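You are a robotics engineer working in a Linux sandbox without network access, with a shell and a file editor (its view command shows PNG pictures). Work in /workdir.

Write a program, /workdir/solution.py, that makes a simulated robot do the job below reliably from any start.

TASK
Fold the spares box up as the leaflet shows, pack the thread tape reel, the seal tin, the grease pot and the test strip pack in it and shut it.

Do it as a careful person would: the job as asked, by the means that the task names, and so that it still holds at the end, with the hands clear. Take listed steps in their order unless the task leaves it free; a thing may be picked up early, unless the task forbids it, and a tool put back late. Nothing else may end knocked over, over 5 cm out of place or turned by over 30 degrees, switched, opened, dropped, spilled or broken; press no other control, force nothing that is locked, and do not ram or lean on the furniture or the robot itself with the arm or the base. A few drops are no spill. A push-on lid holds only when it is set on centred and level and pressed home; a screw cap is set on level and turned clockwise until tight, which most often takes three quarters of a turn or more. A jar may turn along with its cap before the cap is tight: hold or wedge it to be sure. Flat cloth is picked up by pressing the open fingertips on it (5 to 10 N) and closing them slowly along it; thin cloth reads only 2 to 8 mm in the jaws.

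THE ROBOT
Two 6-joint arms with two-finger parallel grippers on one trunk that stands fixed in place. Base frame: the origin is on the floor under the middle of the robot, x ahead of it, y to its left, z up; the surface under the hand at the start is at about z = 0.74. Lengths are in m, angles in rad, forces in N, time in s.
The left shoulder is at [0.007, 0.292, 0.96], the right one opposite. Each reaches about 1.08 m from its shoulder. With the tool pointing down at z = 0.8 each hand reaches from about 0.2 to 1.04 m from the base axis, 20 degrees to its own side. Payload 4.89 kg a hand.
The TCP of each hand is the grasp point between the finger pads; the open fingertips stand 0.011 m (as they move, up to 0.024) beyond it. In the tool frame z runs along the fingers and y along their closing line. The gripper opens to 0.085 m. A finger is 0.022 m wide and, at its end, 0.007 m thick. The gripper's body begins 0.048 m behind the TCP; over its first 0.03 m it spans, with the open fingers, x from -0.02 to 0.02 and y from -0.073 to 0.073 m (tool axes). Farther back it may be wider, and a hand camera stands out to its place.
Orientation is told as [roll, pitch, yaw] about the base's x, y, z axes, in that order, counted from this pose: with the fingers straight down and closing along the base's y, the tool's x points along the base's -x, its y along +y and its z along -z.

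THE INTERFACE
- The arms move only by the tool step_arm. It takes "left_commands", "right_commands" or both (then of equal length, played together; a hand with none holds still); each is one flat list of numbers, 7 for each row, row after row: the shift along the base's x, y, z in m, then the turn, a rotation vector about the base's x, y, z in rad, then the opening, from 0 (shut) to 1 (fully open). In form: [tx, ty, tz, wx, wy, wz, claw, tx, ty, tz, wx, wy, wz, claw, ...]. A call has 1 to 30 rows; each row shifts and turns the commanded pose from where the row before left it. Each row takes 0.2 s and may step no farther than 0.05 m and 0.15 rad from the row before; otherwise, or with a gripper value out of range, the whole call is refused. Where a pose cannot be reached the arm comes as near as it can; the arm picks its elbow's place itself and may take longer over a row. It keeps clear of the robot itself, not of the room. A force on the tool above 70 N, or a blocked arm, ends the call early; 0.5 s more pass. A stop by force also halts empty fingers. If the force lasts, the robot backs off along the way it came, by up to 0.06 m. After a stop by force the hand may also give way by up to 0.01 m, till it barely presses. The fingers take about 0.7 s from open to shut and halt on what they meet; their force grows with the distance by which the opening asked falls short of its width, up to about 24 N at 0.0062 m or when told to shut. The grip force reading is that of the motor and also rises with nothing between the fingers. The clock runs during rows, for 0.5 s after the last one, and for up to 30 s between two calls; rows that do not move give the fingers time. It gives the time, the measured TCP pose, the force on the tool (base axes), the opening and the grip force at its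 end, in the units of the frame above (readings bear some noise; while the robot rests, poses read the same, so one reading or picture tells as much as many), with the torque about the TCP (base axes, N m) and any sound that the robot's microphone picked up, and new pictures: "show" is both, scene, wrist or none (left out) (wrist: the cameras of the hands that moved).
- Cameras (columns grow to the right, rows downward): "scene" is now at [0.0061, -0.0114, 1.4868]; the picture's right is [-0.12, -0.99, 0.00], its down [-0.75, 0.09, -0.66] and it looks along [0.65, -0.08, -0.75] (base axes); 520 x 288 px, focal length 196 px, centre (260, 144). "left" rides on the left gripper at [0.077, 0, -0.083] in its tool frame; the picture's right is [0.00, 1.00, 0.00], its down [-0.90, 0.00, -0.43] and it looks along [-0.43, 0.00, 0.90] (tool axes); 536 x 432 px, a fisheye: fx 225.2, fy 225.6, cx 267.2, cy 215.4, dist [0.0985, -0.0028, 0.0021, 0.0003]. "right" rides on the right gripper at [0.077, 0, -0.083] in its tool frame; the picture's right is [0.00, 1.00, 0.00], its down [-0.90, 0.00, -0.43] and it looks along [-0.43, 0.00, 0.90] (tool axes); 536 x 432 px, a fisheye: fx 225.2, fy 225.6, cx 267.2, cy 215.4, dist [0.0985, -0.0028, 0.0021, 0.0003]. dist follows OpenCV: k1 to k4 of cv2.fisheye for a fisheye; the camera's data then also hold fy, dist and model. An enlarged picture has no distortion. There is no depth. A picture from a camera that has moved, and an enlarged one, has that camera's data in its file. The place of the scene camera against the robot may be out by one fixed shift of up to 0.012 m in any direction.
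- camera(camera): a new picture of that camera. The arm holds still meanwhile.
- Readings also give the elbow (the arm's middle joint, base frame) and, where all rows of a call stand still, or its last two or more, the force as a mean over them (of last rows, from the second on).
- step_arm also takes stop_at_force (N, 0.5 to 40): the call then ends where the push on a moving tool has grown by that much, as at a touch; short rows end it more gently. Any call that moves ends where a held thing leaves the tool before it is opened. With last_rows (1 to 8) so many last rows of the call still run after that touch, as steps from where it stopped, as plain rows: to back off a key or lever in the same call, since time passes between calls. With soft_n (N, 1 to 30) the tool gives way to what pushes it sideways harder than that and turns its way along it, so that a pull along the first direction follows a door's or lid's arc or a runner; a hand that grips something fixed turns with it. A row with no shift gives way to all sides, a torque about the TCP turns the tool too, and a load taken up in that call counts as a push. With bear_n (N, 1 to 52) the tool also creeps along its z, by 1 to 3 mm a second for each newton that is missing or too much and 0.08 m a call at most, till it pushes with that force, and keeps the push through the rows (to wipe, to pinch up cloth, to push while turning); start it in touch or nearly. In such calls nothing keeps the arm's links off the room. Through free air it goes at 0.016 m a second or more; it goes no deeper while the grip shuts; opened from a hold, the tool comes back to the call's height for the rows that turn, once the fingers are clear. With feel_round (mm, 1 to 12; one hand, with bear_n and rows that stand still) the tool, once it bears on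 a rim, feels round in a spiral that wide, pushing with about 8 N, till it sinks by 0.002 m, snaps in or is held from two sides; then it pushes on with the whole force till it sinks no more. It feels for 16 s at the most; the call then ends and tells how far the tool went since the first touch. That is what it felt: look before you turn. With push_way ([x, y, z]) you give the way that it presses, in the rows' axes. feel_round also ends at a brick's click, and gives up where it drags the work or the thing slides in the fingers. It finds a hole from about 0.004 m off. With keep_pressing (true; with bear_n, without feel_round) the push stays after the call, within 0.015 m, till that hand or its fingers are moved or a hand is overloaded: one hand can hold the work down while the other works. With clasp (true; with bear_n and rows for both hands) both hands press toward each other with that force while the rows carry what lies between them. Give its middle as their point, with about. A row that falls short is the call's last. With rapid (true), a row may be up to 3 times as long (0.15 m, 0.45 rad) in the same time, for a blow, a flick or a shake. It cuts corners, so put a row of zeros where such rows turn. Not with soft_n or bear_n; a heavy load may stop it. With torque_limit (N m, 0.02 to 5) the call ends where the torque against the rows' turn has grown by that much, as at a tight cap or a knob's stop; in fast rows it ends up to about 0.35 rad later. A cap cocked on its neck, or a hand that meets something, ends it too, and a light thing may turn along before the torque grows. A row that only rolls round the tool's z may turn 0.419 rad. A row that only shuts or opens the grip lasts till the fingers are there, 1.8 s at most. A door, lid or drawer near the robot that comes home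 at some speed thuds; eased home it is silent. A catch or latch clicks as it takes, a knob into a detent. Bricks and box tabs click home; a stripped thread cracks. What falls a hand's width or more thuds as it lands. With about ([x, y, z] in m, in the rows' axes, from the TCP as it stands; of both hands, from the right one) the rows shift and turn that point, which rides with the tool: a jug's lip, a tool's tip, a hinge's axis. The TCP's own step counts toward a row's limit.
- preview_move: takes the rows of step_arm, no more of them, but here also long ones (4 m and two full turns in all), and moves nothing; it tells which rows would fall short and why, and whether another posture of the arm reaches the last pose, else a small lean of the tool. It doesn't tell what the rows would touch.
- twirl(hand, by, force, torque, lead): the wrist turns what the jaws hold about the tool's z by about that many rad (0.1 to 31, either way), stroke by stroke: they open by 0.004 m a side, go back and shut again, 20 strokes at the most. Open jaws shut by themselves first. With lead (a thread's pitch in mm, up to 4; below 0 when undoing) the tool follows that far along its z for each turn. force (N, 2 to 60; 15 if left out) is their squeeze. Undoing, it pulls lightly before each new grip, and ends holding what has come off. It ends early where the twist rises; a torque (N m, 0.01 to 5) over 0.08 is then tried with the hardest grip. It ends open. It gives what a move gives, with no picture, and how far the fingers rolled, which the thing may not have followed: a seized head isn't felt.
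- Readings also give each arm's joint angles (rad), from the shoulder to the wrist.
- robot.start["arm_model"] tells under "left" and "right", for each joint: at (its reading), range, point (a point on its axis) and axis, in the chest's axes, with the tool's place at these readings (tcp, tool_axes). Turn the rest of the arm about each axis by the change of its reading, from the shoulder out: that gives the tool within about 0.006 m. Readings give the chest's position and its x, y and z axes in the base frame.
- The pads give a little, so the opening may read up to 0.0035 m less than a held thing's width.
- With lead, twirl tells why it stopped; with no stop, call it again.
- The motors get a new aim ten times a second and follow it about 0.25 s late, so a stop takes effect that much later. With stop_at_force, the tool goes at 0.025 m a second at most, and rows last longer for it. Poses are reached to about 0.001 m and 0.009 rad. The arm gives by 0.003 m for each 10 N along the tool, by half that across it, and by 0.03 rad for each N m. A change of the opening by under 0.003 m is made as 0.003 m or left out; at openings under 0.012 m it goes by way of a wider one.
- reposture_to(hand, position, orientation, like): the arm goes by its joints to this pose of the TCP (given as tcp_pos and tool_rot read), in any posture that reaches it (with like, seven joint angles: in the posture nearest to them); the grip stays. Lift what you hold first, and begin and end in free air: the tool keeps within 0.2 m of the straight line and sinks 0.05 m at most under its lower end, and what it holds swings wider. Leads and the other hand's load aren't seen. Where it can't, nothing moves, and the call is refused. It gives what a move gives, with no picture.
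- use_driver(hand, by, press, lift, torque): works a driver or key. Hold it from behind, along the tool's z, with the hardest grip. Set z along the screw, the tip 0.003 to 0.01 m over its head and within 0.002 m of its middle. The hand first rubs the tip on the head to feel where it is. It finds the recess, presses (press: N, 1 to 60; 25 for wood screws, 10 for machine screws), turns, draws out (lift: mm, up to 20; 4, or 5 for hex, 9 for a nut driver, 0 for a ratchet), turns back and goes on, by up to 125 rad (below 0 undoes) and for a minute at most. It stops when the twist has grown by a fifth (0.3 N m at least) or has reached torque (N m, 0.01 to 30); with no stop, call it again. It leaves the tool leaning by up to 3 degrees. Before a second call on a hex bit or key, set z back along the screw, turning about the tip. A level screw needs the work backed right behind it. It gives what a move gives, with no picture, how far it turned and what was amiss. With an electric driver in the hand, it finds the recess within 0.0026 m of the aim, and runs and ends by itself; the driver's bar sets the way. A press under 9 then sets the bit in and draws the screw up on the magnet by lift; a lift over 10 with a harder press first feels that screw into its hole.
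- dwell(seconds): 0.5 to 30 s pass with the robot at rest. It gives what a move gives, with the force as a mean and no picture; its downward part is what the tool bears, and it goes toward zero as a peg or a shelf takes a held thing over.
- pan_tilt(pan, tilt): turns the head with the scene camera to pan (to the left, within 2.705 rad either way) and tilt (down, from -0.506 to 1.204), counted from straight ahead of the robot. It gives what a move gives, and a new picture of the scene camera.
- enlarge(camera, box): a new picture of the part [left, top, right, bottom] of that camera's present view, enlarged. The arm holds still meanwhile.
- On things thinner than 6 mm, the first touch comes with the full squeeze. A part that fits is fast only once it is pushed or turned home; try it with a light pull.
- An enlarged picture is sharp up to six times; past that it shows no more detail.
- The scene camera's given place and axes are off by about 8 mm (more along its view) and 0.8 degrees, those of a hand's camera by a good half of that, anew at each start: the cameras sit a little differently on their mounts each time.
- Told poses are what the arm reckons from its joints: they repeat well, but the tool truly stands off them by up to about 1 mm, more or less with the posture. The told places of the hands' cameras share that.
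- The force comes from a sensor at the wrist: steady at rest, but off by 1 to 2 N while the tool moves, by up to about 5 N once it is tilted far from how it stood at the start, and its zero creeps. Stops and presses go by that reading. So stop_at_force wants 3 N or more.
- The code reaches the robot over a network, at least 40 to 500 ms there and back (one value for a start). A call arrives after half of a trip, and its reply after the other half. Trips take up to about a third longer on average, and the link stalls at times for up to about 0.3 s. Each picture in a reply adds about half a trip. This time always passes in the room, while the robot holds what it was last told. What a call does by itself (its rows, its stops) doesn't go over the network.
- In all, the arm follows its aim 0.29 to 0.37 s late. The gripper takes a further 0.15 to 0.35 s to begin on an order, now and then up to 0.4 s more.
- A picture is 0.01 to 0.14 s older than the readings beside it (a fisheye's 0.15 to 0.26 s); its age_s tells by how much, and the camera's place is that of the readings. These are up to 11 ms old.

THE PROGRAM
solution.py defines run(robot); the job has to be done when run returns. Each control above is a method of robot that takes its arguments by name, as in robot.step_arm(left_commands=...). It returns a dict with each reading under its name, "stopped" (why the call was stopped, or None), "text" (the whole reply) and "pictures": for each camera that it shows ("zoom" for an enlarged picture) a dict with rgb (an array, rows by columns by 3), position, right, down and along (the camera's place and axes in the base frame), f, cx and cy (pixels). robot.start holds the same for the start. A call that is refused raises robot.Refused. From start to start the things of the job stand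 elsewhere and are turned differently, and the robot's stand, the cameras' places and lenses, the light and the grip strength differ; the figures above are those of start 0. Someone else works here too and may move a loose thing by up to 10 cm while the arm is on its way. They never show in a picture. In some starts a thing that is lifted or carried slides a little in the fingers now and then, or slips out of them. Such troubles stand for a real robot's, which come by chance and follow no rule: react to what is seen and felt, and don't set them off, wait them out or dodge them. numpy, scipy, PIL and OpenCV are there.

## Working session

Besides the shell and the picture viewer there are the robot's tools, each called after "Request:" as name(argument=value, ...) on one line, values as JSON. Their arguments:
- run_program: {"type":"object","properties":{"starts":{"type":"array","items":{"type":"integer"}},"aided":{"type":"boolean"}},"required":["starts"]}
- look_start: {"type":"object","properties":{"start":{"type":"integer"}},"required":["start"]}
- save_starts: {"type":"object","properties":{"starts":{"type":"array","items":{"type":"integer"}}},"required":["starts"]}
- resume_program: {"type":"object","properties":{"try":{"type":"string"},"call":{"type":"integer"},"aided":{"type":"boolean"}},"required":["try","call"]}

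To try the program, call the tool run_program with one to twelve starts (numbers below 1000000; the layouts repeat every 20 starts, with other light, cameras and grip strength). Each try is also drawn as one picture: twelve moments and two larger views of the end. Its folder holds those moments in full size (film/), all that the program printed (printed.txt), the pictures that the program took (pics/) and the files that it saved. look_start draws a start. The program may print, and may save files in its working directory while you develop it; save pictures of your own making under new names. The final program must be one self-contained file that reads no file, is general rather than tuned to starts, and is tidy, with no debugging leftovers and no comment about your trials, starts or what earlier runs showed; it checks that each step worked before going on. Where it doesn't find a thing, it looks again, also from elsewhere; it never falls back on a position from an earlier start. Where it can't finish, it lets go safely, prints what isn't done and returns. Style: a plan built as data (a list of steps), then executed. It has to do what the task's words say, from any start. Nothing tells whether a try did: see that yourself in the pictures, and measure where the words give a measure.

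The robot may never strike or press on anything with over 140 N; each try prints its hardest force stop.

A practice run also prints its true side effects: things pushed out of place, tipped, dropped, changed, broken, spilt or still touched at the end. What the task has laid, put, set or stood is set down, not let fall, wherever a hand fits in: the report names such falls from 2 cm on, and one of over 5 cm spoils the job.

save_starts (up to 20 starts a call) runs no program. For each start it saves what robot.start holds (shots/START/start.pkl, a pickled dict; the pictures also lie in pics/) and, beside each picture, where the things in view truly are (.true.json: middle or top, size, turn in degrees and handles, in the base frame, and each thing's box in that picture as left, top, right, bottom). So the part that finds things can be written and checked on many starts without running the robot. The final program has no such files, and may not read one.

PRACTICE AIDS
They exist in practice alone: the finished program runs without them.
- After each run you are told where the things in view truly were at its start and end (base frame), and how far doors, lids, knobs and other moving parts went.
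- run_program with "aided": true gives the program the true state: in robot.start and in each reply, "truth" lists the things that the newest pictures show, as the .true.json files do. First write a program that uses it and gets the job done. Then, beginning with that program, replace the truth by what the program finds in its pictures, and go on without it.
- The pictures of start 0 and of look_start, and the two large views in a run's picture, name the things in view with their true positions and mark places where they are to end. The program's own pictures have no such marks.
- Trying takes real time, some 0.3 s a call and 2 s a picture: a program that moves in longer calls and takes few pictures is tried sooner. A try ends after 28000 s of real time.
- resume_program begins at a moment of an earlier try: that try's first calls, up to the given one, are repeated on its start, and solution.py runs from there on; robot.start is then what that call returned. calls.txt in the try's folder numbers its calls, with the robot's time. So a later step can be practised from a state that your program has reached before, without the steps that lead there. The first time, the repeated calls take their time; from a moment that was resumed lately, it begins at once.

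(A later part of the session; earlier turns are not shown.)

Request:
run_program(starts=[1000,1001,1002,1003,1004,1005,1006,1007,1008,1009])

```text
start 1000: the program ran to its end; ended at 736 s after 410 calls; force stops 0; side effects: none; picture: runs/055_start1000/film.png
truly, at the start (base frame, m): spares box middle [0.702, 0.008, 0.741], turned -17.0 degrees; thread tape reel middle [0.589, -0.273, 0.752], turned -86.0 degrees; spares box inside top [0.703, 0.009, 0.743], turned -17.0 degrees; seal tin middle [0.595, -0.368, 0.753], turned -86.0 degrees; grease pot middle [0.688, -0.266, 0.753], turned -86.0 degrees; test strip pack middle [0.7, -0.361, 0.752], turned -86.0 degrees; spares box left side middle [0.602, 0.039, 0.741], turned to -0.0 degrees (shut 90.0, open 0.0); spares box left back ear middle [0.63, 0.129, 0.741], turned to 0.0 degrees (shut 90.0, open 0.0); spares box left front ear middle [0.573, -0.055, 0.741], turned to -0.0 degrees (shut 90.0, open 0.0); spares box left lid wing middle [0.667, 0.215, 0.741], turned to 0.0 degrees (shut 90.0, open 0.0); spares box back wall middle [0.73, 0.099, 0.741], turned to -0.0 degrees (shut 90.0, open 0.0); spares box front wall middle [0.674, -0.083, 0.741], turned to -0.0 degrees (shut 90.0, open 0.0); spares box lid middle [0.757, 0.185, 0.741], turned to 0.0 degrees (shut 90.0, open 0.0); spares box wall top middle [0.667, -0.109, 0.741], turned to -0.0 degrees (shut 90.0, open 0.0); goods tray middle [0.662, -0.318, 0.745], turned -86.0 degrees; spares box inner wall middle [0.659, -0.134, 0.741], turned to 0.0 degrees (shut 90.0, open 0.0)
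truly, at the end (base frame, m): spares box middle [0.595, 0.079, 0.741], turned -1.0 degrees; spares box wall top middle [0.593, 0.01, 0.788], turned to 93.3 degrees (shut 90.0, open 0.0); spares box front wall middle [0.593, 0.007, 0.765], turned to 89.4 degrees (shut 90.0, open 0.0); spares box inner wall middle [0.593, 0.014, 0.765], turned to 85.8 degrees (shut 90.0, open 0.0); spares box lid flap middle [0.594, 0.019, 0.765], turned to 85.3 degrees (shut 90.0, open 0.0); spares box left front ear middle [0.541, 0.012, 0.765], turned to 89.6 degrees (shut 90.0, open 0.0); spares box lid middle [0.595, 0.086, 0.786], turned to 94.4 degrees (shut 90.0, open 0.0); spares box left side middle [0.513, 0.081, 0.765], turned to 89.7 degrees (shut 90.0, open 0.0); spares box left lid wing middle [0.519, 0.085, 0.768], turned to 92.9 degrees (shut 90.0, open 0.0); spares box right side middle [0.677, 0.077, 0.765], turned to 89.7 degrees (shut 90.0, open 0.0); goods tray middle [0.662, -0.318, 0.745], turned -86.0 degrees; spares box back wall middle [0.597, 0.151, 0.765], turned to 87.6 degrees (shut 90.0, open 0.0); red tea towel middle [0.836, 0.476, 0.762], its own corners [[0.876, 0.458, 0.741], [0.931, 0.389, 0.784], [0.776, 0.451, 0.741], [0.836, 0.593, 0.741]], 21% lying open
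truly, parts that move: spares box left side turns from 90 (shut) to 0 (open) degrees: -0 at the start, -0 to 147.2 on the way, 89.7 at the end; spares box left back ear turns from 90 (shut) to 0 (open) degrees: 0 at the start, -29.6 to 159 on the way, 91 at the end; spares box left front ear turns from 90 (shut) to 0 (open) degrees: -0 at the start, -29.7 to 141.5 on the way, 89.6 at the end; spares box left lid wing turns from 90 (shut) to 0 (open) degrees: 0 at the start, 0 to 167.9 on the way, 92.9 at the end; spares box back wall turns from 90 (shut) to 0 (open) degrees: -0 at the start, -0.7 to 90.8 on the way, 87.6 at the end; spares box front wall turns from 90 (shut) to 0 (open) degrees: -0 at the start, -0 to 90.7 on the way, 89.4 at the end; spares box lid turns from 90 (shut) to 0 (open) degrees: 0 at the start, 0 to 94.4 on the way, 94.4 at the end; spares box wall top turns from 90 (shut) to 0 (open) degrees: -0 at the start, -0 to 95 on the way, 93.3 at the end
fold the far wing: the card's edge slipped off the fingers
The box is folded, packed and shut.

start 1001: the program ran to its end; ended at 702 s after 390 calls; force stops 0; side effects: none; picture: runs/055_start1001/film.png
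truly, at the start (base frame, m): spares box middle [0.584, -0.009, 0.741], turned -71.0 degrees; thread tape reel middle [0.595, -0.389, 0.752], turned -34.0 degrees; spares box inside top [0.586, -0.008, 0.743], turned -71.0 degrees; seal tin middle [0.674, -0.442, 0.753], turned -34.0 degrees; grease pot middle [0.651, -0.306, 0.753], turned -34.0 degrees; test strip pack middle [0.732, -0.355, 0.752], turned -34.0 degrees; spares box left side middle [0.549, 0.09, 0.741], turned to -0.0 degrees (shut 90.0, open 0.0); spares box left front ear middle [0.458, 0.058, 0.741], turned to -0.0 degrees (shut 90.0, open 0.0); spares box left back ear middle [0.639, 0.122, 0.741], turned to 0.0 degrees (shut 90.0, open 0.0); spares box front wall middle [0.495, -0.041, 0.741], turned to -0.0 degrees (shut 90.0, open 0.0); spares box back wall middle [0.674, 0.023, 0.741], turned to -0.0 degrees (shut 90.0, open 0.0); spares box wall top middle [0.469, -0.049, 0.741], turned to -0.0 degrees (shut 90.0, open 0.0); goods tray middle [0.676, -0.359, 0.745], turned -34.0 degrees; spares box right front ear middle [0.528, -0.14, 0.741], turned to -0.0 degrees (shut 90.0, open 0.0); spares box inner wall middle [0.444, -0.058, 0.741], turned to 0.0 degrees (shut 90.0, open 0.0); spares box right side middle [0.619, -0.108, 0.741], turned to -0.0 degrees (shut 90.0, open 0.0)
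truly, at the end (base frame, m): spares box middle [0.595, 0.039, 0.741], turned -1.0 degrees; spares box wall top middle [0.594, -0.03, 0.788], turned to 93.2 degrees (shut 90.0, open 0.0); spares box front wall middle [0.593, -0.033, 0.765], turned to 89.4 degrees (shut 90.0, open 0.0); spares box inner wall middle [0.594, -0.026, 0.765], turned to 85.9 degrees (shut 90.0, open 0.0); spares box lid flap middle [0.594, -0.022, 0.765], turned to 85.4 degrees (shut 90.0, open 0.0); spares box left front ear middle [0.541, -0.028, 0.765], turned to 89.6 degrees (shut 90.0, open 0.0); spares box lid middle [0.595, 0.046, 0.786], turned to 94.3 degrees (shut 90.0, open 0.0); spares box left side middle [0.514, 0.041, 0.765], turned to 89.7 degrees (shut 90.0, open 0.0); spares box left lid wing middle [0.519, 0.045, 0.769], turned to 92.9 degrees (shut 90.0, open 0.0); spares box right side middle [0.677, 0.037, 0.765], turned to 89.7 degrees (shut 90.0, open 0.0); goods tray middle [0.676, -0.359, 0.745], turned -34.0 degrees; red tea towel middle [0.786, 0.476, 0.762], its own corners [[0.826, 0.458, 0.741], [0.881, 0.389, 0.784], [0.726, 0.451, 0.741], [0.786, 0.593, 0.741]], 21% lying open; spares box back wall middle [0.597, 0.111, 0.765], turned to 87.6 degrees (shut 90.0, open 0.0); box leaflet middle [0.994, 0.025, 0.873], turned -91.0 degrees
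truly, parts that move: spares box left side turns from 90 (shut) to 0 (open) degrees: -0 at the start, -0 to 146.1 on the way, 89.7 at the end; spares box left front ear turns from 90 (shut) to 0 (open) degrees: -0 at the start, -27.8 to 141 on the way, 89.6 at the end; spares box left back ear turns from 90 (shut) to 0 (open) degrees: 0 at the start, -27.8 to 159.9 on the way, 90.8 at the end; spares box front wall turns from 90 (shut) to 0 (open) degrees: -0 at the start, -0.1 to 90.6 on the way, 89.4 at the end; spares box back wall turns from 90 (shut) to 0 (open) degrees: -0 at the start, -0.9 to 90.8 on the way, 87.6 at the end; spares box wall top turns from 90 (shut) to 0 (open) degrees: -0 at the start, -0.1 to 95 on the way, 93.2 at the end; spares box right front ear turns from 90 (shut) to 0 (open) degrees: -0 at the start, -15.3 to 139.4 on the way, 89.6 at the end; spares box inner wall turns from 90 (shut) to 0 (open) degrees: 0 at the start, 0 to 122.6 on the way, 85.9 at the end
The box is folded, packed and shut.

start 1002: the program ran to its end; ended at 600 s after 379 calls; force stops 0; side effects: none; picture: runs/055_start1002/film.png
truly, at the start (base frame, m): spares box middle [0.604, -0.03, 0.741], turned -102.0 degrees; thread tape reel middle [0.752, -0.375, 0.752], turned 89.0 degrees; spares box inside top [0.605, -0.031, 0.743], turned -102.0 degrees; seal tin middle [0.754, -0.28, 0.753], turned 89.0 degrees; grease pot middle [0.652, -0.373, 0.753], turned 89.0 degrees; test strip pack middle [0.649, -0.278, 0.752], turned 89.0 degrees; spares box left side middle [0.626, 0.072, 0.741], turned to -0.0 degrees (shut 90.0, open 0.0); spares box left back ear middle [0.718, 0.052, 0.741], turned to 0.0 degrees (shut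 90.0, open 0.0); spares box back wall middle [0.697, -0.05, 0.741], turned to -0.0 degrees (shut 90.0, open 0.0); spares box left front ear middle [0.53, 0.093, 0.741], turned to -0.0 degrees (shut 90.0, open 0.0); spares box front wall middle [0.511, -0.01, 0.741], turned to -0.0 degrees (shut 90.0, open 0.0); spares box left lid wing middle [0.808, 0.023, 0.741], turned to 0.0 degrees (shut 90.0, open 0.0); spares box wall top middle [0.484, -0.005, 0.741], turned to -0.0 degrees (shut 90.0, open 0.0); spares box lid middle [0.785, -0.069, 0.741], turned to 0.0 degrees (shut 90.0, open 0.0); spares box right side middle [0.582, -0.133, 0.741], turned to -0.0 degrees (shut 90.0, open 0.0); spares box right back ear middle [0.674, -0.153, 0.741], turned to 0.0 degrees (shut 90.0, open 0.0)
truly, at the end (base frame, m): spares box middle [0.608, 0.087, 0.741], turned -3.0 degrees; spares box wall top middle [0.604, 0.018, 0.788], turned to 91.6 degrees (shut 90.0, open 0.0); spares box front wall middle [0.604, 0.015, 0.765], turned to 89.4 degrees (shut 90.0, open 0.0); spares box inner wall middle [0.604, 0.022, 0.765], turned to 87.5 degrees (shut 90.0, open 0.0); spares box lid flap middle [0.605, 0.027, 0.766], turned to 85.9 degrees (shut 90.0, open 0.0); spares box left front ear middle [0.552, 0.021, 0.765], turned to 89.6 degrees (shut 90.0, open 0.0); spares box lid middle [0.608, 0.094, 0.787], turned to 93.8 degrees (shut 90.0, open 0.0); spares box left lid wing middle [0.531, 0.095, 0.769], turned to 91.9 degrees (shut 90.0, open 0.0); spares box left side middle [0.526, 0.091, 0.765], turned to 89.5 degrees (shut 90.0, open 0.0); spares box right lid wing middle [0.683, 0.088, 0.769], turned to 94.8 degrees (shut 90.0, open 0.0); spares box right side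 middle [0.689, 0.083, 0.765], turned to 89.5 degrees (shut 90.0, open 0.0); goods tray middle [0.683, -0.324, 0.745], turned 89.0 degrees; red tea towel middle [0.836, 0.426, 0.762], its own corners [[0.876, 0.408, 0.741], [0.931, 0.339, 0.784], [0.776, 0.401, 0.741], [0.836, 0.543, 0.741]], 21% lying open; spares box back wall middle [0.611, 0.159, 0.765], turned to 87.5 degrees (shut 90.0, open 0.0)
truly, parts that move: spares box left side turns from 90 (shut) to 0 (open) degrees: -0 at the start, -0 to 145.6 on the way, 89.5 at the end; spares box left back ear turns from 90 (shut) to 0 (open) degrees: 0 at the start, -26.4 to 161.4 on the way, 90.5 at the end; spares box back wall turns from 90 (shut) to 0 (open) degrees: -0 at the start, -0.4 to 90.7 on the way, 87.5 at the end; spares box left front ear turns from 90 (shut) to 0 (open) degrees: -0 at the start, -26.5 to 144.2 on the way, 89.6 at the end; spares box front wall turns from 90 (shut) to 0 (open) degrees: -0 at the start, -0.1 to 90.7 on the way, 89.4 at the end; spares box left lid wing turns from 90 (shut) to 0 (open) degrees: 0 at the start, 0 to 163.7 on the way, 91.9 at the end; spares box wall top turns from 90 (shut) to 0 (open) degrees: -0 at the start, -0.1 to 93.2 on the way, 91.6 at the end; spares box lid turns from 90 (shut) to 0 (open) degrees: 0 at the start, -0.3 to 93.8 on the way, 93.8 at the end
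The box is folded, packed and shut.

start 1003: the program ran to its end; ended at 574 s after 378 calls; force stops 0; side effects: none; picture: runs/055_start1003/film.png
truly, at the start (base frame, m): spares box middle [0.681, -0.074, 0.741], turned -59.0 degrees; thread tape reel middle [0.72, -0.333, 0.752], turned 179.0 degrees; spares box inside top [0.682, -0.073, 0.743], turned -59.0 degrees; seal tin middle [0.625, -0.331, 0.753], turned 179.0 degrees; grease pot middle [0.718, -0.433, 0.753], turned 179.0 degrees; test strip pack middle [0.623, -0.435, 0.752], turned 179.0 degrees; spares box left front ear middle [0.543, -0.034, 0.741], turned to -0.0 degrees (shut 90.0, open 0.0); spares box left side middle [0.626, 0.016, 0.741], turned to -0.0 degrees (shut 90.0, open 0.0); goods tray middle [0.669, -0.402, 0.745], turned 179.0 degrees; spares box front wall middle [0.599, -0.123, 0.741], turned to -0.0 degrees (shut 90.0, open 0.0); spares box wall top middle [0.576, -0.137, 0.741], turned to -0.0 degrees (shut 90.0, open 0.0); spares box left back ear middle [0.707, 0.065, 0.741], turned to 0.0 degrees (shut 90.0, open 0.0); spares box inner wall middle [0.553, -0.151, 0.741], turned to 0.0 degrees (shut 90.0, open 0.0); spares box back wall middle [0.762, -0.025, 0.741], turned to -0.0 degrees (shut 90.0, open 0.0); spares box right front ear middle [0.651, -0.214, 0.741], turned to -0.0 degrees (shut 90.0, open 0.0); spares box right side middle [0.735, -0.164, 0.741], turned to -0.0 degrees (shut 90.0, open 0.0)
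truly, at the end (base frame, m): spares box middle [0.63, 0.011, 0.741], turned 0.0 degrees; spares box wall top middle [0.63, -0.058, 0.788], turned to 93.2 degrees (shut 90.0, open 0.0); spares box front wall middle [0.63, -0.061, 0.765], turned to 89.4 degrees (shut 90.0, open 0.0); spares box inner wall middle [0.63, -0.054, 0.765], turned to 86.0 degrees (shut 90.0, open 0.0); spares box lid flap middle [0.63, -0.049, 0.765], turned to 85.4 degrees (shut 90.0, open 0.0); spares box lid middle [0.63, 0.018, 0.786], turned to 94.3 degrees (shut 90.0, open 0.0); spares box left side middle [0.549, 0.012, 0.765], turned to 89.7 degrees (shut 90.0, open 0.0); spares box right side middle [0.712, 0.01, 0.765], turned to 89.7 degrees (shut 90.0, open 0.0); spares box left lid wing middle [0.554, 0.016, 0.769], turned to 92.9 degrees (shut 90.0, open 0.0); goods tray middle [0.669, -0.402, 0.745], turned 179.0 degrees; spares box back wall middle [0.631, 0.084, 0.765], turned to 87.5 degrees (shut 90.0, open 0.0); red tea towel middle [0.886, 0.476, 0.762], its own corners [[0.926, 0.458, 0.741], [0.981, 0.389, 0.784], [0.826, 0.451, 0.741], [0.886, 0.593, 0.741]], 21% lying open
truly, parts that move: spares box left front ear turns from 90 (shut) to 0 (open) degrees: -0 at the start, -27.9 to 143 on the way, 89.6 at the end; spares box left side turns from 90 (shut) to 0 (open) degrees: -0 at the start, -0 to 146.6 on the way, 89.7 at the end; spares box front wall turns from 90 (shut) to 0 (open) degrees: -0 at the start, -0 to 90.6 on the way, 89.4 at the end; spares box wall top turns from 90 (shut) to 0 (open) degrees: -0 at the start, -0 to 95 on the way, 93.2 at the end; spares box left back ear turns from 90 (shut) to 0 (open) degrees: 0 at the start, -27.9 to 159.7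 on the way, 90.6 at the end; spares box inner wall turns from 90 (shut) to 0 (open) degrees: 0 at the start, -0.1 to 122.3 on the way, 86 at the end; spares box back wall turns from 90 (shut) to 0 (open) degrees: -0 at the start, -0.4 to 90.8 on the way, 87.5 at the end; spares box right front ear turns from 90 (shut) to 0 (open) degrees: -0 at the start, -12.9 to 138.2 on the way, 89.6 at the end
The box is folded, packed and shut.

start 1004: the program ran to its end; ended at 650 s after 376 calls; force stops 0; side effects: none; picture: runs/055_start1004/film.png
truly, at the start (base frame, m): spares box middle [0.605, 0.001, 0.741], turned 52.0 degrees; thread tape reel middle [0.68, -0.27, 0.752], turned -169.0 degrees; spares box inside top [0.604, 0.002, 0.743], turned 52.0 degrees; seal tin middle [0.587, -0.289, 0.753], turned -169.0 degrees; grease pot middle [0.699, -0.368, 0.753], turned -169.0 degrees; test strip pack middle [0.607, -0.392, 0.752], turned -169.0 degrees; spares box back wall middle [0.53, 0.06, 0.741], turned to -0.0 degrees (shut 90.0, open 0.0); spares box right back ear middle [0.595, 0.142, 0.741], turned to 0.0 degrees (shut 90.0, open 0.0); goods tray middle [0.645, -0.349, 0.745], turned -169.0 degrees; spares box lid middle [0.459, 0.115, 0.741], turned to -0.0 degrees (shut 90.0, open 0.0); spares box right side middle [0.67, 0.084, 0.741], turned to -0.0 degrees (shut 90.0, open 0.0); spares box left back ear middle [0.466, -0.023, 0.741], turned to 0.0 degrees (shut 90.0, open 0.0); spares box left side middle [0.541, -0.082, 0.741], turned to 0.0 degrees (shut 90.0, open 0.0); spares box right lid wing middle [0.515, 0.192, 0.741], turned to 0.0 degrees (shut 90.0, open 0.0); spares box left lid wing middle [0.399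, 0.042, 0.741], turned to 0.0 degrees (shut 90.0, open 0.0); spares box front wall middle [0.68, -0.057, 0.741], turned to -0.0 degrees (shut 90.0, open 0.0)
truly, at the end (base frame, m): spares box middle [0.617, 0.064, 0.741], turned 6.0 degrees; spares box wall top middle [0.624, -0.004, 0.788], turned to 92.9 degrees (shut 90.0, open 0.0); spares box front wall middle [0.624, -0.007, 0.765], turned to 89.4 degrees (shut 90.0, open 0.0); spares box inner wall middle [0.624, 0.0, 0.765], turned to 86.2 degrees (shut 90.0, open 0.0); spares box lid flap middle [0.623, 0.004, 0.765], turned to 85.4 degrees (shut 90.0, open 0.0); spares box lid middle [0.616, 0.071, 0.786], turned to 94.3 degrees (shut 90.0, open 0.0); spares box right side middle [0.698, 0.073, 0.765], turned to 89.7 degrees (shut 90.0, open 0.0); spares box right lid wing middle [0.692, 0.077, 0.768], turned to 94.9 degrees (shut 90.0, open 0.0); spares box left side middle [0.536, 0.056, 0.765], turned to 89.7 degrees (shut 90.0, open 0.0); spares box left lid wing middle [0.541, 0.061, 0.768], turned to 92.9 degrees (shut 90.0, open 0.0); goods tray middle [0.645, -0.349, 0.745], turned -169.0 degrees; spares box back wall middle [0.609, 0.136, 0.765], turned to 87.6 degrees (shut 90.0, open 0.0); red tea towel middle [0.836, 0.526, 0.762], its own corners [[0.876, 0.508, 0.741], [0.931, 0.439, 0.784], [0.776, 0.501, 0.741], [0.836, 0.643, 0.741]], 21% lying open; box leaflet middle [1.0, -0.034, 0.873], turned -86.0 degrees
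truly, parts that move: spares box back wall turns from 90 (shut) to 0 (open) degrees: -0 at the start, -0.4 to 90.8 on the way, 87.6 at the end; spares box right back ear turns from 90 (shut) to 0 (open) degrees: 0 at the start, -18.8 to 163.2 on the way, 90.9 at the end; spares box lid turns from 90 (shut) to 0 (open) degrees: -0 at the start, -1.3 to 94.3 on the way, 94.3 at the end; spares box right side turns from 90 (shut) to 0 (open) degrees: -0 at the start, -0 to 142.9 on the way, 89.7 at the end; spares box left back ear turns from 90 (shut) to 0 (open) degrees: 0 at the start, -27.9 to 161.2 on the way, 90.8 at the end; spares box left side turns from 90 (shut) to 0 (open) degrees: 0 at the start, 0 to 146.4 on the way, 89.7 at the end; spares box right lid wing turns from 90 (shut) to 0 (open) degrees: 0 at the start, 0 to 162 on the way, 94.9 at the end; spares box left lid wing turns from 90 (shut) to 0 (open) degrees: 0 at the start, 0 to 167.5 on the way, 92.9 at the end
The box is folded, packed and shut.

start 1005: the program ran to its end; ended at 697 s after 448 calls; force stops 0; side effects: none; picture: runs/055_start1005/film.png
truly, at the start (base frame, m): spares box middle [0.708, -0.026, 0.741], turned -81.0 degrees; thread tape reel middle [0.746, -0.47, 0.752], turned 5.0 degrees; spares box inside top [0.709, -0.026, 0.743], turned -81.0 degrees; seal tin middle [0.841, -0.462, 0.753], turned 5.0 degrees; grease pot middle [0.737, -0.371, 0.753], turned 5.0 degrees; test strip pack middle [0.831, -0.357, 0.752], turned 5.0 degrees; spares box left side middle [0.691, 0.077, 0.741], turned to -0.0 degrees (shut 90.0, open 0.0); spares box left front ear middle [0.595, 0.062, 0.741], turned to -0.0 degrees (shut 90.0, open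 0.0); spares box front wall middle [0.614, -0.042, 0.741], turned to -0.0 degrees (shut 90.0, open 0.0); spares box wall top middle [0.587, -0.046, 0.741], turned to -0.0 degrees (shut 90.0, open 0.0); spares box left back ear middle [0.784, 0.092, 0.741], turned to 0.0 degrees (shut 90.0, open 0.0); spares box inner wall middle [0.561, -0.05, 0.741], turned to 0.0 degrees (shut 90.0, open 0.0); spares box back wall middle [0.802, -0.011, 0.741], turned to -0.0 degrees (shut 90.0, open 0.0); spares box right side middle [0.724, -0.13, 0.741], turned to -0.0 degrees (shut 90.0, open 0.0); spares box right front ear middle [0.628, -0.146, 0.741], turned to -0.0 degrees (shut 90.0, open 0.0); spares box left lid wing middle [0.878, 0.097, 0.741], turned to 0.0 degrees (shut 90.0, open 0.0)
truly, at the end (base frame, m): spares box middle [0.681, -0.018, 0.741], turned 1.0 degrees; spares box wall top middle [0.682, -0.086, 0.788], turned to 91.7 degrees (shut 90.0, open 0.0); spares box front wall middle [0.682, -0.09, 0.765], turned to 89.4 degrees (shut 90.0, open 0.0); spares box inner wall middle [0.682, -0.082, 0.765], turned to 87.5 degrees (shut 90.0, open 0.0); spares box lid flap middle [0.682, -0.078, 0.765], turned to 85.5 degrees (shut 90.0, open 0.0); spares box lid middle [0.681, -0.011, 0.786], turned to 94.2 degrees (shut 90.0, open 0.0); spares box left side middle [0.599, -0.02, 0.765], turned to 89.5 degrees (shut 90.0, open 0.0); spares box left lid wing middle [0.604, -0.015, 0.769], turned to 92.5 degrees (shut 90.0, open 0.0); spares box right side middle [0.762, -0.016, 0.765], turned to 89.6 degrees (shut 90.0, open 0.0); goods tray middle [0.79, -0.396, 0.745], turned 5.0 degrees; spares box back wall middle [0.679, 0.055, 0.765], turned to 87.5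 degrees (shut 90.0, open 0.0); red tea towel middle [0.936, 0.476, 0.762], its own corners [[0.976, 0.458, 0.741], [1.031, 0.389, 0.784], [0.876, 0.451, 0.741], [0.936, 0.593, 0.741]], 21% lying open
truly, parts that move: spares box left side turns from 90 (shut) to 0 (open) degrees: -0 at the start, -0 to 144.4 on the way, 89.5 at the end; spares box left front ear turns from 90 (shut) to 0 (open) degrees: -0 at the start, -23.1 to 143.2 on the way, 89.6 at the end; spares box front wall turns from 90 (shut) to 0 (open) degrees: -0 at the start, -0.1 to 90.6 on the way, 89.4 at the end; spares box wall top turns from 90 (shut) to 0 (open) degrees: -0 at the start, -0.2 to 93.2 on the way, 91.7 at the end; spares box left back ear turns from 90 (shut) to 0 (open) degrees: 0 at the start, -23 to 158.8 on the way, 89.4 at the end; spares box inner wall turns from 90 (shut) to 0 (open) degrees: 0 at the start, 0 to 125 on the way, 87.5 at the end; spares box back wall turns from 90 (shut) to 0 (open) degrees: -0 at the start, -0.7 to 90.7 on the way, 87.5 at the end; spares box right side turns from 90 (shut) to 0 (open) degrees: -0 at the start, -0 to 140.5 on the way, 89.6 at the end
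roll the inner wall over and lock its tabs: the front wall stands at 99 degrees
pack the thread tape reel: the thread tape reel is not in the hand
The box is folded, packed and shut.

start 1006: the program ran to its end; ended at 737 s after 396 calls; force stops 0; side effects: none; picture: runs/055_start1006/film.png
truly, at the start (base frame, m): spares box middle [0.487, 0.057, 0.741], turned -81.0 degrees; thread tape reel middle [0.434, -0.355, 0.752], turned -44.0 degrees; spares box inside top [0.488, 0.057, 0.743], turned -81.0 degrees; seal tin middle [0.502, -0.421, 0.753], turned -44.0 degrees; grease pot middle [0.503, -0.283, 0.753], turned -44.0 degrees; test strip pack middle [0.575, -0.345, 0.752], turned -44.0 degrees; goods tray middle [0.518, -0.339, 0.745], turned -44.0 degrees; spares box back wall middle [0.581, 0.071, 0.741], turned to -0.0 degrees (shut 90.0, open 0.0); spares box right back ear middle [0.596, -0.033, 0.741], turned to 0.0 degrees (shut 90.0, open 0.0); spares box right side middle [0.502, -0.047, 0.741], turned to -0.0 degrees (shut 90.0, open 0.0); spares box lid middle [0.67, 0.085, 0.741], turned to 0.0 degrees (shut 90.0, open 0.0); spares box right lid wing middle [0.687, -0.009, 0.741], turned to 0.0 degrees (shut 90.0, open 0.0); spares box left back ear middle [0.565, 0.175, 0.741], turned to 0.0 degrees (shut 90.0, open 0.0); spares box left side middle [0.471, 0.161, 0.741], turned to -0.0 degrees (shut 90.0, open 0.0); spares box front wall middle [0.392, 0.043, 0.741], turned to -0.0 degrees (shut 90.0, open 0.0); spares box left lid wing middle [0.659, 0.179, 0.741], turned to 0.0 degrees (shut 90.0, open 0.0)
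truly, at the end (base frame, m): spares box middle [0.542, 0.056, 0.741], turned 1.0 degrees; spares box wall top middle [0.543, -0.013, 0.788], turned to 93.3 degrees (shut 90.0, open 0.0); spares box front wall middle [0.543, -0.016, 0.765], turned to 89.4 degrees (shut 90.0, open 0.0); spares box inner wall middle [0.543, -0.009, 0.765], turned to 85.9 degrees (shut 90.0, open 0.0); spares box lid flap middle [0.543, -0.004, 0.765], turned to 85.3 degrees (shut 90.0, open 0.0); spares box lid middle [0.542, 0.063, 0.786], turned to 94.4 degrees (shut 90.0, open 0.0); goods tray middle [0.518, -0.339, 0.745], turned -44.0 degrees; spares box right side middle [0.623, 0.058, 0.765], turned to 89.7 degrees (shut 90.0, open 0.0); spares box right lid wing middle [0.617, 0.062, 0.769], turned to 95.6 degrees (shut 90.0, open 0.0); spares box left side middle [0.46, 0.054, 0.765], turned to 89.7 degrees (shut 90.0, open 0.0); spares box left lid wing middle [0.466, 0.059, 0.768], turned to 92.8 degrees (shut 90.0, open 0.0); spares box back wall middle [0.54, 0.128, 0.765], turned to 87.5 degrees (shut 90.0, open 0.0); red tea towel middle [0.736, 0.526, 0.762], its own corners [[0.776, 0.508, 0.741], [0.831, 0.439, 0.784], [0.676, 0.501, 0.741], [0.736, 0.643, 0.741]], 21% lying open; box leaflet middle [0.951, 0.031, 0.873], turned -80.0 degrees
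truly, parts that move: spares box back wall turns from 90 (shut) to 0 (open) degrees: -0 at the start, -0.3 to 90.7 on the way, 87.5 at the end; spares box right back ear turns from 90 (shut) to 0 (open) degrees: 0 at the start, -21.7 to 159.4 on the way, 90.3 at the end; spares box right side turns from 90 (shut) to 0 (open) degrees: -0 at the start, -0 to 144 on the way, 89.7 at the end; spares box lid turns from 90 (shut) to 0 (open) degrees: 0 at the start, 0 to 94.4 on the way, 94.4 at the end; spares box right lid wing turns from 90 (shut) to 0 (open) degrees: 0 at the start, 0 to 162.7 on the way, 95.6 at the end; spares box left back ear turns from 90 (shut) to 0 (open) degrees: 0 at the start, -23.9 to 162.7 on the way, 90.6 at the end; spares box left side turns from 90 (shut) to 0 (open) degrees: -0 at the start, -0 to 144.7 on the way, 89.7 at the end; spares box front wall turns from 90 (shut) to 0 (open) degrees: -0 at the start, -0.1 to 90.7 on the way, 89.4 at the end
pack the thread tape reel: the fingers came down on something by the thread tape reel
The box is folded, packed and shut.

start 1007: the program ran to its end; ended at 586 s after 385 calls; force stops 0; side effects: none; picture: runs/055_start1007/film.png
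truly, at the start (base frame, m): spares box middle [0.54, 0.067, 0.741], turned -30.0 degrees; thread tape reel middle [0.696, -0.301, 0.752], turned 171.0 degrees; spares box inside top [0.541, 0.069, 0.743], turned -30.0 degrees; seal tin middle [0.602, -0.286, 0.753], turned 171.0 degrees; grease pot middle [0.68, -0.4, 0.753], turned 171.0 degrees; test strip pack middle [0.585, -0.39, 0.752], turned 171.0 degrees; goods tray middle [0.635, -0.362, 0.745], turned 171.0 degrees; spares box right side middle [0.631, 0.015, 0.741], turned to -0.0 degrees (shut 90.0, open 0.0); spares box front wall middle [0.492, -0.016, 0.741], turned to -0.0 degrees (shut 90.0, open 0.0); spares box back wall middle [0.587, 0.15, 0.741], turned to -0.0 degrees (shut 90.0, open 0.0); spares box wall top middle [0.479, -0.039, 0.741], turned to -0.0 degrees (shut 90.0, open 0.0); spares box right front ear middle [0.582, -0.07, 0.741], turned to -0.0 degrees (shut 90.0, open 0.0); spares box right back ear middle [0.678, 0.097, 0.741], turned to 0.0 degrees (shut 90.0, open 0.0); spares box left side middle [0.449, 0.12, 0.741], turned to -0.0 degrees (shut 90.0, open 0.0); spares box inner wall middle [0.466, -0.062, 0.741], turned to 0.0 degrees (shut 90.0, open 0.0); spares box left front ear middle [0.4, 0.035, 0.741], turned to -0.0 degrees (shut 90.0, open 0.0)
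truly, at the end (base frame, m): spares box middle [0.617, 0.064, 0.741], turned 0.0 degrees; spares box wall top middle [0.617, -0.004, 0.788], turned to 93.2 degrees (shut 90.0, open 0.0); spares box front wall middle [0.617, -0.008, 0.765], turned to 89.4 degrees (shut 90.0, open 0.0); spares box inner wall middle [0.617, 0.0, 0.765], turned to 85.9 degrees (shut 90.0, open 0.0); spares box lid flap middle [0.617, 0.004, 0.765], turned to 85.2 degrees (shut 90.0, open 0.0); spares box left front ear middle [0.565, -0.004, 0.765], turned to 89.6 degrees (shut 90.0, open 0.0); spares box lid middle [0.618, 0.071, 0.786], turned to 94.5 degrees (shut 90.0, open 0.0); spares box left side middle [0.536, 0.065, 0.765], turned to 89.8 degrees (shut 90.0, open 0.0); spares box left lid wing middle [0.541, 0.069, 0.768], turned to 92.8 degrees (shut 90.0, open 0.0); spares box right side middle [0.699, 0.064, 0.765], turned to 89.7 degrees (shut 90.0, open 0.0); goods tray middle [0.635, -0.362, 0.745], turned 171.0 degrees; spares box back wall middle [0.618, 0.137, 0.765], turned to 87.6 degrees (shut 90.0, open 0.0); red tea towel middle [0.836, 0.475, 0.762], its own corners [[0.877, 0.457, 0.741], [0.931, 0.388, 0.784], [0.776, 0.451, 0.741], [0.837, 0.592, 0.741]], 21% lying open; box leaflet middle [1.039, 0.014, 0.873], turned -97.0 degrees
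truly, parts that move: spares box right side turns from 90 (shut) to 0 (open) degrees: -0 at the start, -0 to 141.9 on the way, 89.7 at the end; spares box front wall turns from 90 (shut) to 0 (open) degrees: -0 at the start, -0 to 90.7 on the way, 89.4 at the end; spares box back wall turns from 90 (shut) to 0 (open) degrees: -0 at the start, -0.5 to 90.8 on the way, 87.6 at the end; spares box wall top turns from 90 (shut) to 0 (open) degrees: -0 at the start, -0 to 95 on the way, 93.2 at the end; spares box right front ear turns from 90 (shut) to 0 (open) degrees: -0 at the start, -16.2 to 138.6 on the way, 89.6 at the end; spares box right back ear turns from 90 (shut) to 0 (open) degrees: 0 at the start, -16.2 to 162.3 on the way, 91 at the end; spares box left side turns from 90 (shut) to 0 (open) degrees: -0 at the start, -0 to 145.7 on the way, 89.8 at the end; spares box inner wall turns from 90 (shut) to 0 (open) degrees: 0 at the start, -0.1 to 123.1 on the way, 85.9 at the end
The box is folded, packed and shut.

start 1008: the program ran to its end; ended at 748 s after 443 calls; force stops 0; side effects: none; picture: runs/055_start1008/film.png
truly, at the start (base frame, m): spares box middle [0.516, -0.017, 0.741], turned -69.0 degrees; thread tape reel middle [0.696, -0.351, 0.752], turned 137.0 degrees; spares box inside top [0.518, -0.017, 0.743], turned -69.0 degrees; seal tin middle [0.627, -0.286, 0.753], turned 137.0 degrees; grease pot middle [0.627, -0.424, 0.753], turned 137.0 degrees; test strip pack middle [0.554, -0.362, 0.752], turned 137.0 degrees; goods tray middle [0.611, -0.368, 0.745], turned 137.0 degrees; spares box back wall middle [0.605, 0.016, 0.741], turned to -0.0 degrees (shut 90.0, open 0.0); spares box right side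 middle [0.553, -0.116, 0.741], turned to -0.0 degrees (shut 90.0, open 0.0); spares box right back ear middle [0.642, -0.082, 0.741], turned to 0.0 degrees (shut 90.0, open 0.0); spares box left side middle [0.479, 0.081, 0.741], turned to -0.0 degrees (shut 90.0, open 0.0); spares box left back ear middle [0.568, 0.114, 0.741], turned to 0.0 degrees (shut 90.0, open 0.0); spares box front wall middle [0.427, -0.051, 0.741], turned to -0.0 degrees (shut 90.0, open 0.0); spares box lid middle [0.689, 0.048, 0.741], turned to -0.0 degrees (shut 90.0, open 0.0); spares box wall top middle [0.402, -0.06, 0.741], turned to -0.0 degrees (shut 90.0, open 0.0); spares box right lid wing middle [0.725, -0.039, 0.741], turned to 0.0 degrees (shut 90.0, open 0.0)
truly, at the end (base frame, m): spares box middle [0.596, 0.041, 0.741], turned 0.0 degrees; spares box wall top middle [0.596, -0.028, 0.788], turned to 93.3 degrees (shut 90.0, open 0.0); spares box front wall middle [0.596, -0.031, 0.765], turned to 89.4 degrees (shut 90.0, open 0.0); spares box inner wall middle [0.596, -0.024, 0.765], turned to 85.9 degrees (shut 90.0, open 0.0); spares box lid flap middle [0.596, -0.019, 0.765], turned to 85.3 degrees (shut 90.0, open 0.0); spares box left front ear middle [0.543, -0.027, 0.765], turned to 89.6 degrees (shut 90.0, open 0.0); spares box lid middle [0.596, 0.048, 0.786], turned to 94.4 degrees (shut 90.0, open 0.0); spares box right side middle [0.678, 0.04, 0.765], turned to 89.7 degrees (shut 90.0, open 0.0); spares box right lid wing middle [0.672, 0.045, 0.768], turned to 93.9 degrees (shut 90.0, open 0.0); spares box left side middle [0.515, 0.042, 0.765], turned to 89.7 degrees (shut 90.0, open 0.0); spares box left lid wing middle [0.52, 0.046, 0.768], turned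 to 92.9 degrees (shut 90.0, open 0.0); goods tray middle [0.611, -0.368, 0.745], turned 137.0 degrees; red tea towel middle [0.786, 0.476, 0.762], its own corners [[0.826, 0.458, 0.741], [0.881, 0.389, 0.784], [0.726, 0.451, 0.741], [0.786, 0.593, 0.741]], 21% lying open; spares box back wall middle [0.597, 0.114, 0.765], turned to 87.5 degrees (shut 90.0, open 0.0); box leaflet middle [1.037, -0.074, 0.873], turned -91.0 degrees
truly, parts that move: spares box back wall turns from 90 (shut) to 0 (open) degrees: -0 at the start, -0.8 to 90.7 on the way, 87.5 at the end; spares box right side turns from 90 (shut) to 0 (open) degrees: -0 at the start, -0 to 141.7 on the way, 89.7 at the end; spares box right back ear turns from 90 (shut) to 0 (open) degrees: 0 at the start, -14.9 to 163 on the way, 90.2 at the end; spares box left side turns from 90 (shut) to 0 (open) degrees: -0 at the start, -0 to 146.5 on the way, 89.7 at the end; spares box left back ear turns from 90 (shut) to 0 (open) degrees: 0 at the start, -27.9 to 158.6 on the way, 90.2 at the end; spares box front wall turns from 90 (shut) to 0 (open) degrees: -0 at the start, -0 to 90.7 on the way, 89.4 at the end; spares box lid turns from 90 (shut) to 0 (open) degrees: -0 at the start, -0.1 to 94.4 on the way, 94.4 at the end; spares box wall top turns from 90 (shut) to 0 (open) degrees: -0 at the start, -0 to 95 on the way, 93.3 at the end
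roll the inner wall over and lock its tabs: the front wall stands at 52 degrees
pack the seal tin: the seal tin is not seen at its place in the box
The box is folded, packed and shut.

start 1009: the program ran to its end; ended at 724 s after 400 calls; force stops 0; side effects: none; picture: runs/055_start1009/film.png
truly, at the start (base frame, m): spares box middle [0.627, 0.001, 0.741], turned 0.0 degrees; thread tape reel middle [0.667, -0.489, 0.752], turned 63.0 degrees; spares box inside top [0.627, 0.002, 0.743], turned 0.0 degrees; seal tin middle [0.709, -0.404, 0.753], turned 63.0 degrees; grease pot middle [0.577, -0.445, 0.753], turned 63.0 degrees; test strip pack middle [0.615, -0.357, 0.752], turned 63.0 degrees; spares box left side middle [0.522, 0.001, 0.741], turned to -0.0 degrees (shut 90.0, open 0.0); spares box left front ear middle [0.522, -0.096, 0.741], turned to -0.0 degrees (shut 90.0, open 0.0); spares box front wall middle [0.627, -0.095, 0.741], turned to -0.0 degrees (shut 90.0, open 0.0); spares box wall top middle [0.627, -0.121, 0.741], turned to -0.0 degrees (shut 90.0, open 0.0); spares box inner wall middle [0.626, -0.148, 0.741], turned to 0.0 degrees (shut 90.0, open 0.0); spares box left back ear middle [0.523, 0.096, 0.741], turned to 0.0 degrees (shut 90.0, open 0.0); spares box back wall middle [0.628, 0.096, 0.741], turned to -0.0 degrees (shut 90.0, open 0.0); spares box right side middle [0.732, 0.0, 0.741], turned to -0.0 degrees (shut 90.0, open 0.0); spares box right front ear middle [0.732, -0.097, 0.741], turned to -0.0 degrees (shut 90.0, open 0.0); goods tray middle [0.627, -0.413, 0.745], turned 63.0 degrees
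truly, at the end (base frame, m): spares box wall top middle [0.628, -0.096, 0.788], turned to 93.3 degrees (shut 90.0, open 0.0); spares box front wall middle [0.628, -0.099, 0.765], turned to 89.4 degrees (shut 90.0, open 0.0); spares box inner wall middle [0.628, -0.092, 0.765], turned to 85.8 degrees (shut 90.0, open 0.0); spares box lid flap middle [0.628, -0.088, 0.764], turned to 85.1 degrees (shut 90.0, open 0.0); spares box lid middle [0.628, -0.021, 0.786], turned to 94.6 degrees (shut 90.0, open 0.0); goods tray middle [0.627, -0.413, 0.745], turned 63.0 degrees; spares box left side middle [0.546, -0.028, 0.765], turned to 89.7 degrees (shut 90.0, open 0.0); spares box right side middle [0.709, -0.027, 0.765], turned to 89.7 degrees (shut 90.0, open 0.0); spares box right lid wing middle [0.703, -0.022, 0.768], turned to 96.0 degrees (shut 90.0, open 0.0); spares box left lid wing middle [0.552, -0.023, 0.768], turned to 92.8 degrees (shut 90.0, open 0.0); spares box back wall middle [0.627, 0.045, 0.765], turned to 87.6 degrees (shut 90.0, open 0.0); red tea towel middle [0.836, 0.476, 0.762], its own corners [[0.876, 0.458, 0.741], [0.931, 0.389, 0.784], [0.776, 0.451, 0.741], [0.836, 0.593, 0.741]], 21% lying open; box leaflet middle [1.005, -0.048, 0.873], turned -89.0 degrees
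truly, parts that move: spares box left side turns from 90 (shut) to 0 (open) degrees: -0 at the start, -0 to 145 on the way, 89.7 at the end; spares box left front ear turns from 90 (shut) to 0 (open) degrees: -0 at the start, -24.8 to 143.7 on the way, 89.6 at the end; spares box front wall turns from 90 (shut) to 0 (open) degrees: -0 at the start, -0 to 90.7 on the way, 89.4 at the end; spares box wall top turns from 90 (shut) to 0 (open) degrees: -0 at the start, -0 to 94.9 on the way, 93.3 at the end; spares box inner wall turns from 90 (shut) to 0 (open) degrees: 0 at the start, -0.1 to 123.7 on the way, 85.8 at the end; spares box left back ear turns from 90 (shut) to 0 (open) degrees: 0 at the start, -24.7 to 160.9 on the way, 90.9 at the end; spares box back wall turns from 90 (shut) to 0 (open) degrees: -0 at the start, -0.7 to 90.7 on the way, 87.6 at the end; spares box right side turns from 90 (shut) to 0 (open) degrees: -0 at the start, -0 to 142.8 on the way, 89.7 at the end
pack the grease pot: the grease pot is not in the hand
The box is folded, packed and shut.
```

```bash
cd /workdir && ls runs | tail -15 && ls runs/055_start1000 && tail -30 runs/055_start1000/calls.txt && cat runs/055_start1000/printed.txt && cat pc.py mont.py
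```

```text
054_start304
054_start305
054_start306
054_start313
054_start314
055_start1000
055_start1001
055_start1002
055_start1003
055_start1004
055_start1005
055_start1006
055_start1007
055_start1008
055_start1009
calls.txt
film
film.png
pics
printed.txt
solution.py
381 670.3 s step_arm
382 670.6 s camera
383 672.4 s step_arm
384 672.6 s camera
385 675.8 s step_arm
386 676.0 s enlarge
387 676.5 s camera
388 676.9 s camera
389 678.6 s step_arm
390 682.8 s step_arm
391 685.8 s step_arm
392 687.9 s step_arm
393 688.2 s enlarge
394 688.6 s camera
395 689.0 s camera
396 693.6 s step_arm
397 696.8 s step_arm
398 699.2 s step_arm
399 700.4 s step_arm
400 701.9 s step_arm
401 706.1 s step_arm
402 713.1 s step_arm
403 715.5 s step_arm
404 719.3 s step_arm
405 722.4 s step_arm
406 727.6 s step_arm
407 727.9 s enlarge
408 728.3 s camera
409 728.7 s camera
410 735.3 s enlarge
fold the far wing: the card's edge slipped off the fingers
The box is folded, packed and shut.
"""pc.py RUNDIR call.. -> picture files of these camera calls"""
import sys,glob
def pics(d):
    calls=[int(l.split()[0]) for l in open(f'runs/{d}/calls.txt') if l.split()[-1] in('camera','enlarge')]
    files=[f for f in sorted(glob.glob(f'runs/{d}/pics/*.png')) if '/000_' not in f]
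    return dict(zip(calls,files))
if __name__=='__main__': print(*[pics(sys.argv[1])[int(c)] for c in sys.argv[2:]])
import sys
from PIL import Image
# usage: mont.py out cols scale files...
out,cols,sc=sys.argv[1],int(sys.argv[2]),float(sys.argv[3])
ims=[Image.open(f).convert('RGB') for f in sys.argv[4:]]
ims=[i.resize((int(i.width*sc),int(i.height*sc)),Image.LANCZOS) for i in ims]
w=max(i.width for i in ims);h=max(i.height for i in ims)
M=Image.new('RGB',(w*cols,h*((len(ims)+cols-1)//cols)))
for k,i in enumerate(ims): M.paste(i,(w*(k%cols),h*(k//cols)))
M.save(out)
```

```bash
cd /workdir && wc -l solution.py && md5sum solution.py && cat src/e_plan.py
```

```text
1171 solution.py
359a47908976c23aa078018418286227  solution.py

# ------------------------------------------------------------------------------ the plan

# A step is done by `action(job, *arguments)` while `hold` pins the card down. It has worked when
# neither that nor `check(job)` raises Trouble.
Step = namedtuple("Step", "title action arguments hold check", defaults=((), None, None))


def stands(name, limits):
    """The check that a crease is seen within a range of angles."""
    return lambda job: job.check({name: limits})


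def panel_step(name, hold, fold, limits):
    return Step(f"fold the {name}", fold_panel, (name, OTHER[hold.hand], fold), hold, stands(name, limits))


def ear_step(name, hold, corner, bend, limits):
    return Step(f"fold the {name} in", fold_ear, (name, OTHER[hold.hand], corner, bend), hold, stands(name, limits))


RIGHT_ON_FLOOR, LEFT_ON_FLOOR = Hold("right", -25, 32), Hold("left", 22, 32)
LEFT_ON_FRONT_WALL, RIGHT_ON_LID, RIGHT_IN_BOX = Hold("left", -89, 32), Hold("right", 151, 28), Hold("right", 5, 28)

PLAN = [
    Step("find the blank and the spares", survey),
    Step("turn the blank square", square_up),
    Step("measure the blank", calibrate),
    panel_step("near side", RIGHT_ON_FLOOR, Fold(Crease(-HALF_WIDTH, 23, 180, 0), WALL, 20, -45, 152, (0, 6)), (74, 92)),
    panel_step("far side", RIGHT_ON_FLOOR, Fold(Crease(HALF_WIDTH, 23, 0, 0), WALL, 24, -15, 152, (0, 6)), (74, 92)),
    ear_step("far back ear", RIGHT_ON_FLOOR, (1, 1), 165, (85, 106)),
    ear_step("near back ear", RIGHT_ON_FLOOR, (-1, 1), 165, (85, 106)),
    ear_step("far front ear", LEFT_ON_FLOOR, (1, -1), 148, (68, 94)),
    ear_step("near front ear", LEFT_ON_FLOOR, (-1, -1), 148, (68, 94)),
    panel_step("inner wall", LEFT_ON_FRONT_WALL, Fold(Crease(0, -124, -90, 90), 45.5, 24, 0, 137, (0, -15)), (58, 90)),
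    Step("raise the front wall", raise_front_wall, (), LEFT_ON_FLOOR, stands("front wall", (25, 62))),
    Step("roll the inner wall over and lock its tabs", roll_over, (), LEFT_ON_FLOOR, check_locked),
    panel_step("near wing", RIGHT_ON_LID, Fold(Crease(-LID_HALF, 202, 180, 0), 35.7, 21, -16, 167, (0, 6)), (86, 104)),
    panel_step("far wing", RIGHT_ON_LID, Fold(Crease(LID_HALF, 202, 0, 0), 35.7, 24, -16, 164, (0, 6)), (86, 104)),
    panel_step("flap", RIGHT_ON_LID, Fold(Crease(0, FLAP_CREASE, 90, -90), 38, 23, 0, 113, (0, 0)), (50, 76)),
    Step("raise the back wall", raise_back_wall, (), RIGHT_IN_BOX, stands("back wall", (25, 60))),
    *(Step(f"pack the {name}", pack, (name,)) for name in ITEMS),
    Step("count the spares", count_spares),
    Step("shut the lid", shut, check=check_shut),
]
TRIES = 4


def let_go(job):
    """Set down whatever is carried and take both hands off the work, the holding hand last."""
    if job.carried:
        set_down(job)
    last, job.held = job.held.hand if job.held else "left", None
    for hand in (OTHER[last], last):
        opening = job.arms.opening(hand)
        loose = opened(job.local(job.arms.measured(hand)), min(opening + 18, FULL_OPENING) if opening > 1.5 else 0)
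        job.go(hand, [loose], speed=40, wait=0.8)
        job.go(hand, [shifted(loose, 6 * Z), shifted(loose, max(95 - loose[2], 20) * attitude(loose)[:, 2])], speed=100)
        if job.goal is not None:
            job.travel({hand: ASIDE[hand]})


def has_worked(job, step):
    """A second look, with the hands out of the way."""
    try:
        (step.check or Job.look)(job)
    except Trouble:
        return False
    return bool(step.check)


def carry_out(job, step):
    """Do a step and check it, trying again where that fails. Tells whether it worked."""
    for job.attempt in range(TRIES):
        try:
            job.hold(step.hold)
            step.action(job, *step.arguments)
            if step.check:
                step.check(job)
            return True
        except (Trouble, job.arms.robot.Refused) as trouble:
            print(f"{step.title}: {trouble}")
        try:
            let_go(job)
        except (Trouble, job.arms.robot.Refused) as trouble:
            print(f"letting go: {trouble}")
        if has_worked(job, step):
            return True
    return False


def run(robot):
    job = Job(robot)
    for number, step in enumerate(PLAN):
        if not carry_out(job, step):
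            print("Not done: " + "; ".join(left.title for left in PLAN[number:]) + ".")
            return
    print("The box is folded, packed and shut.")
```

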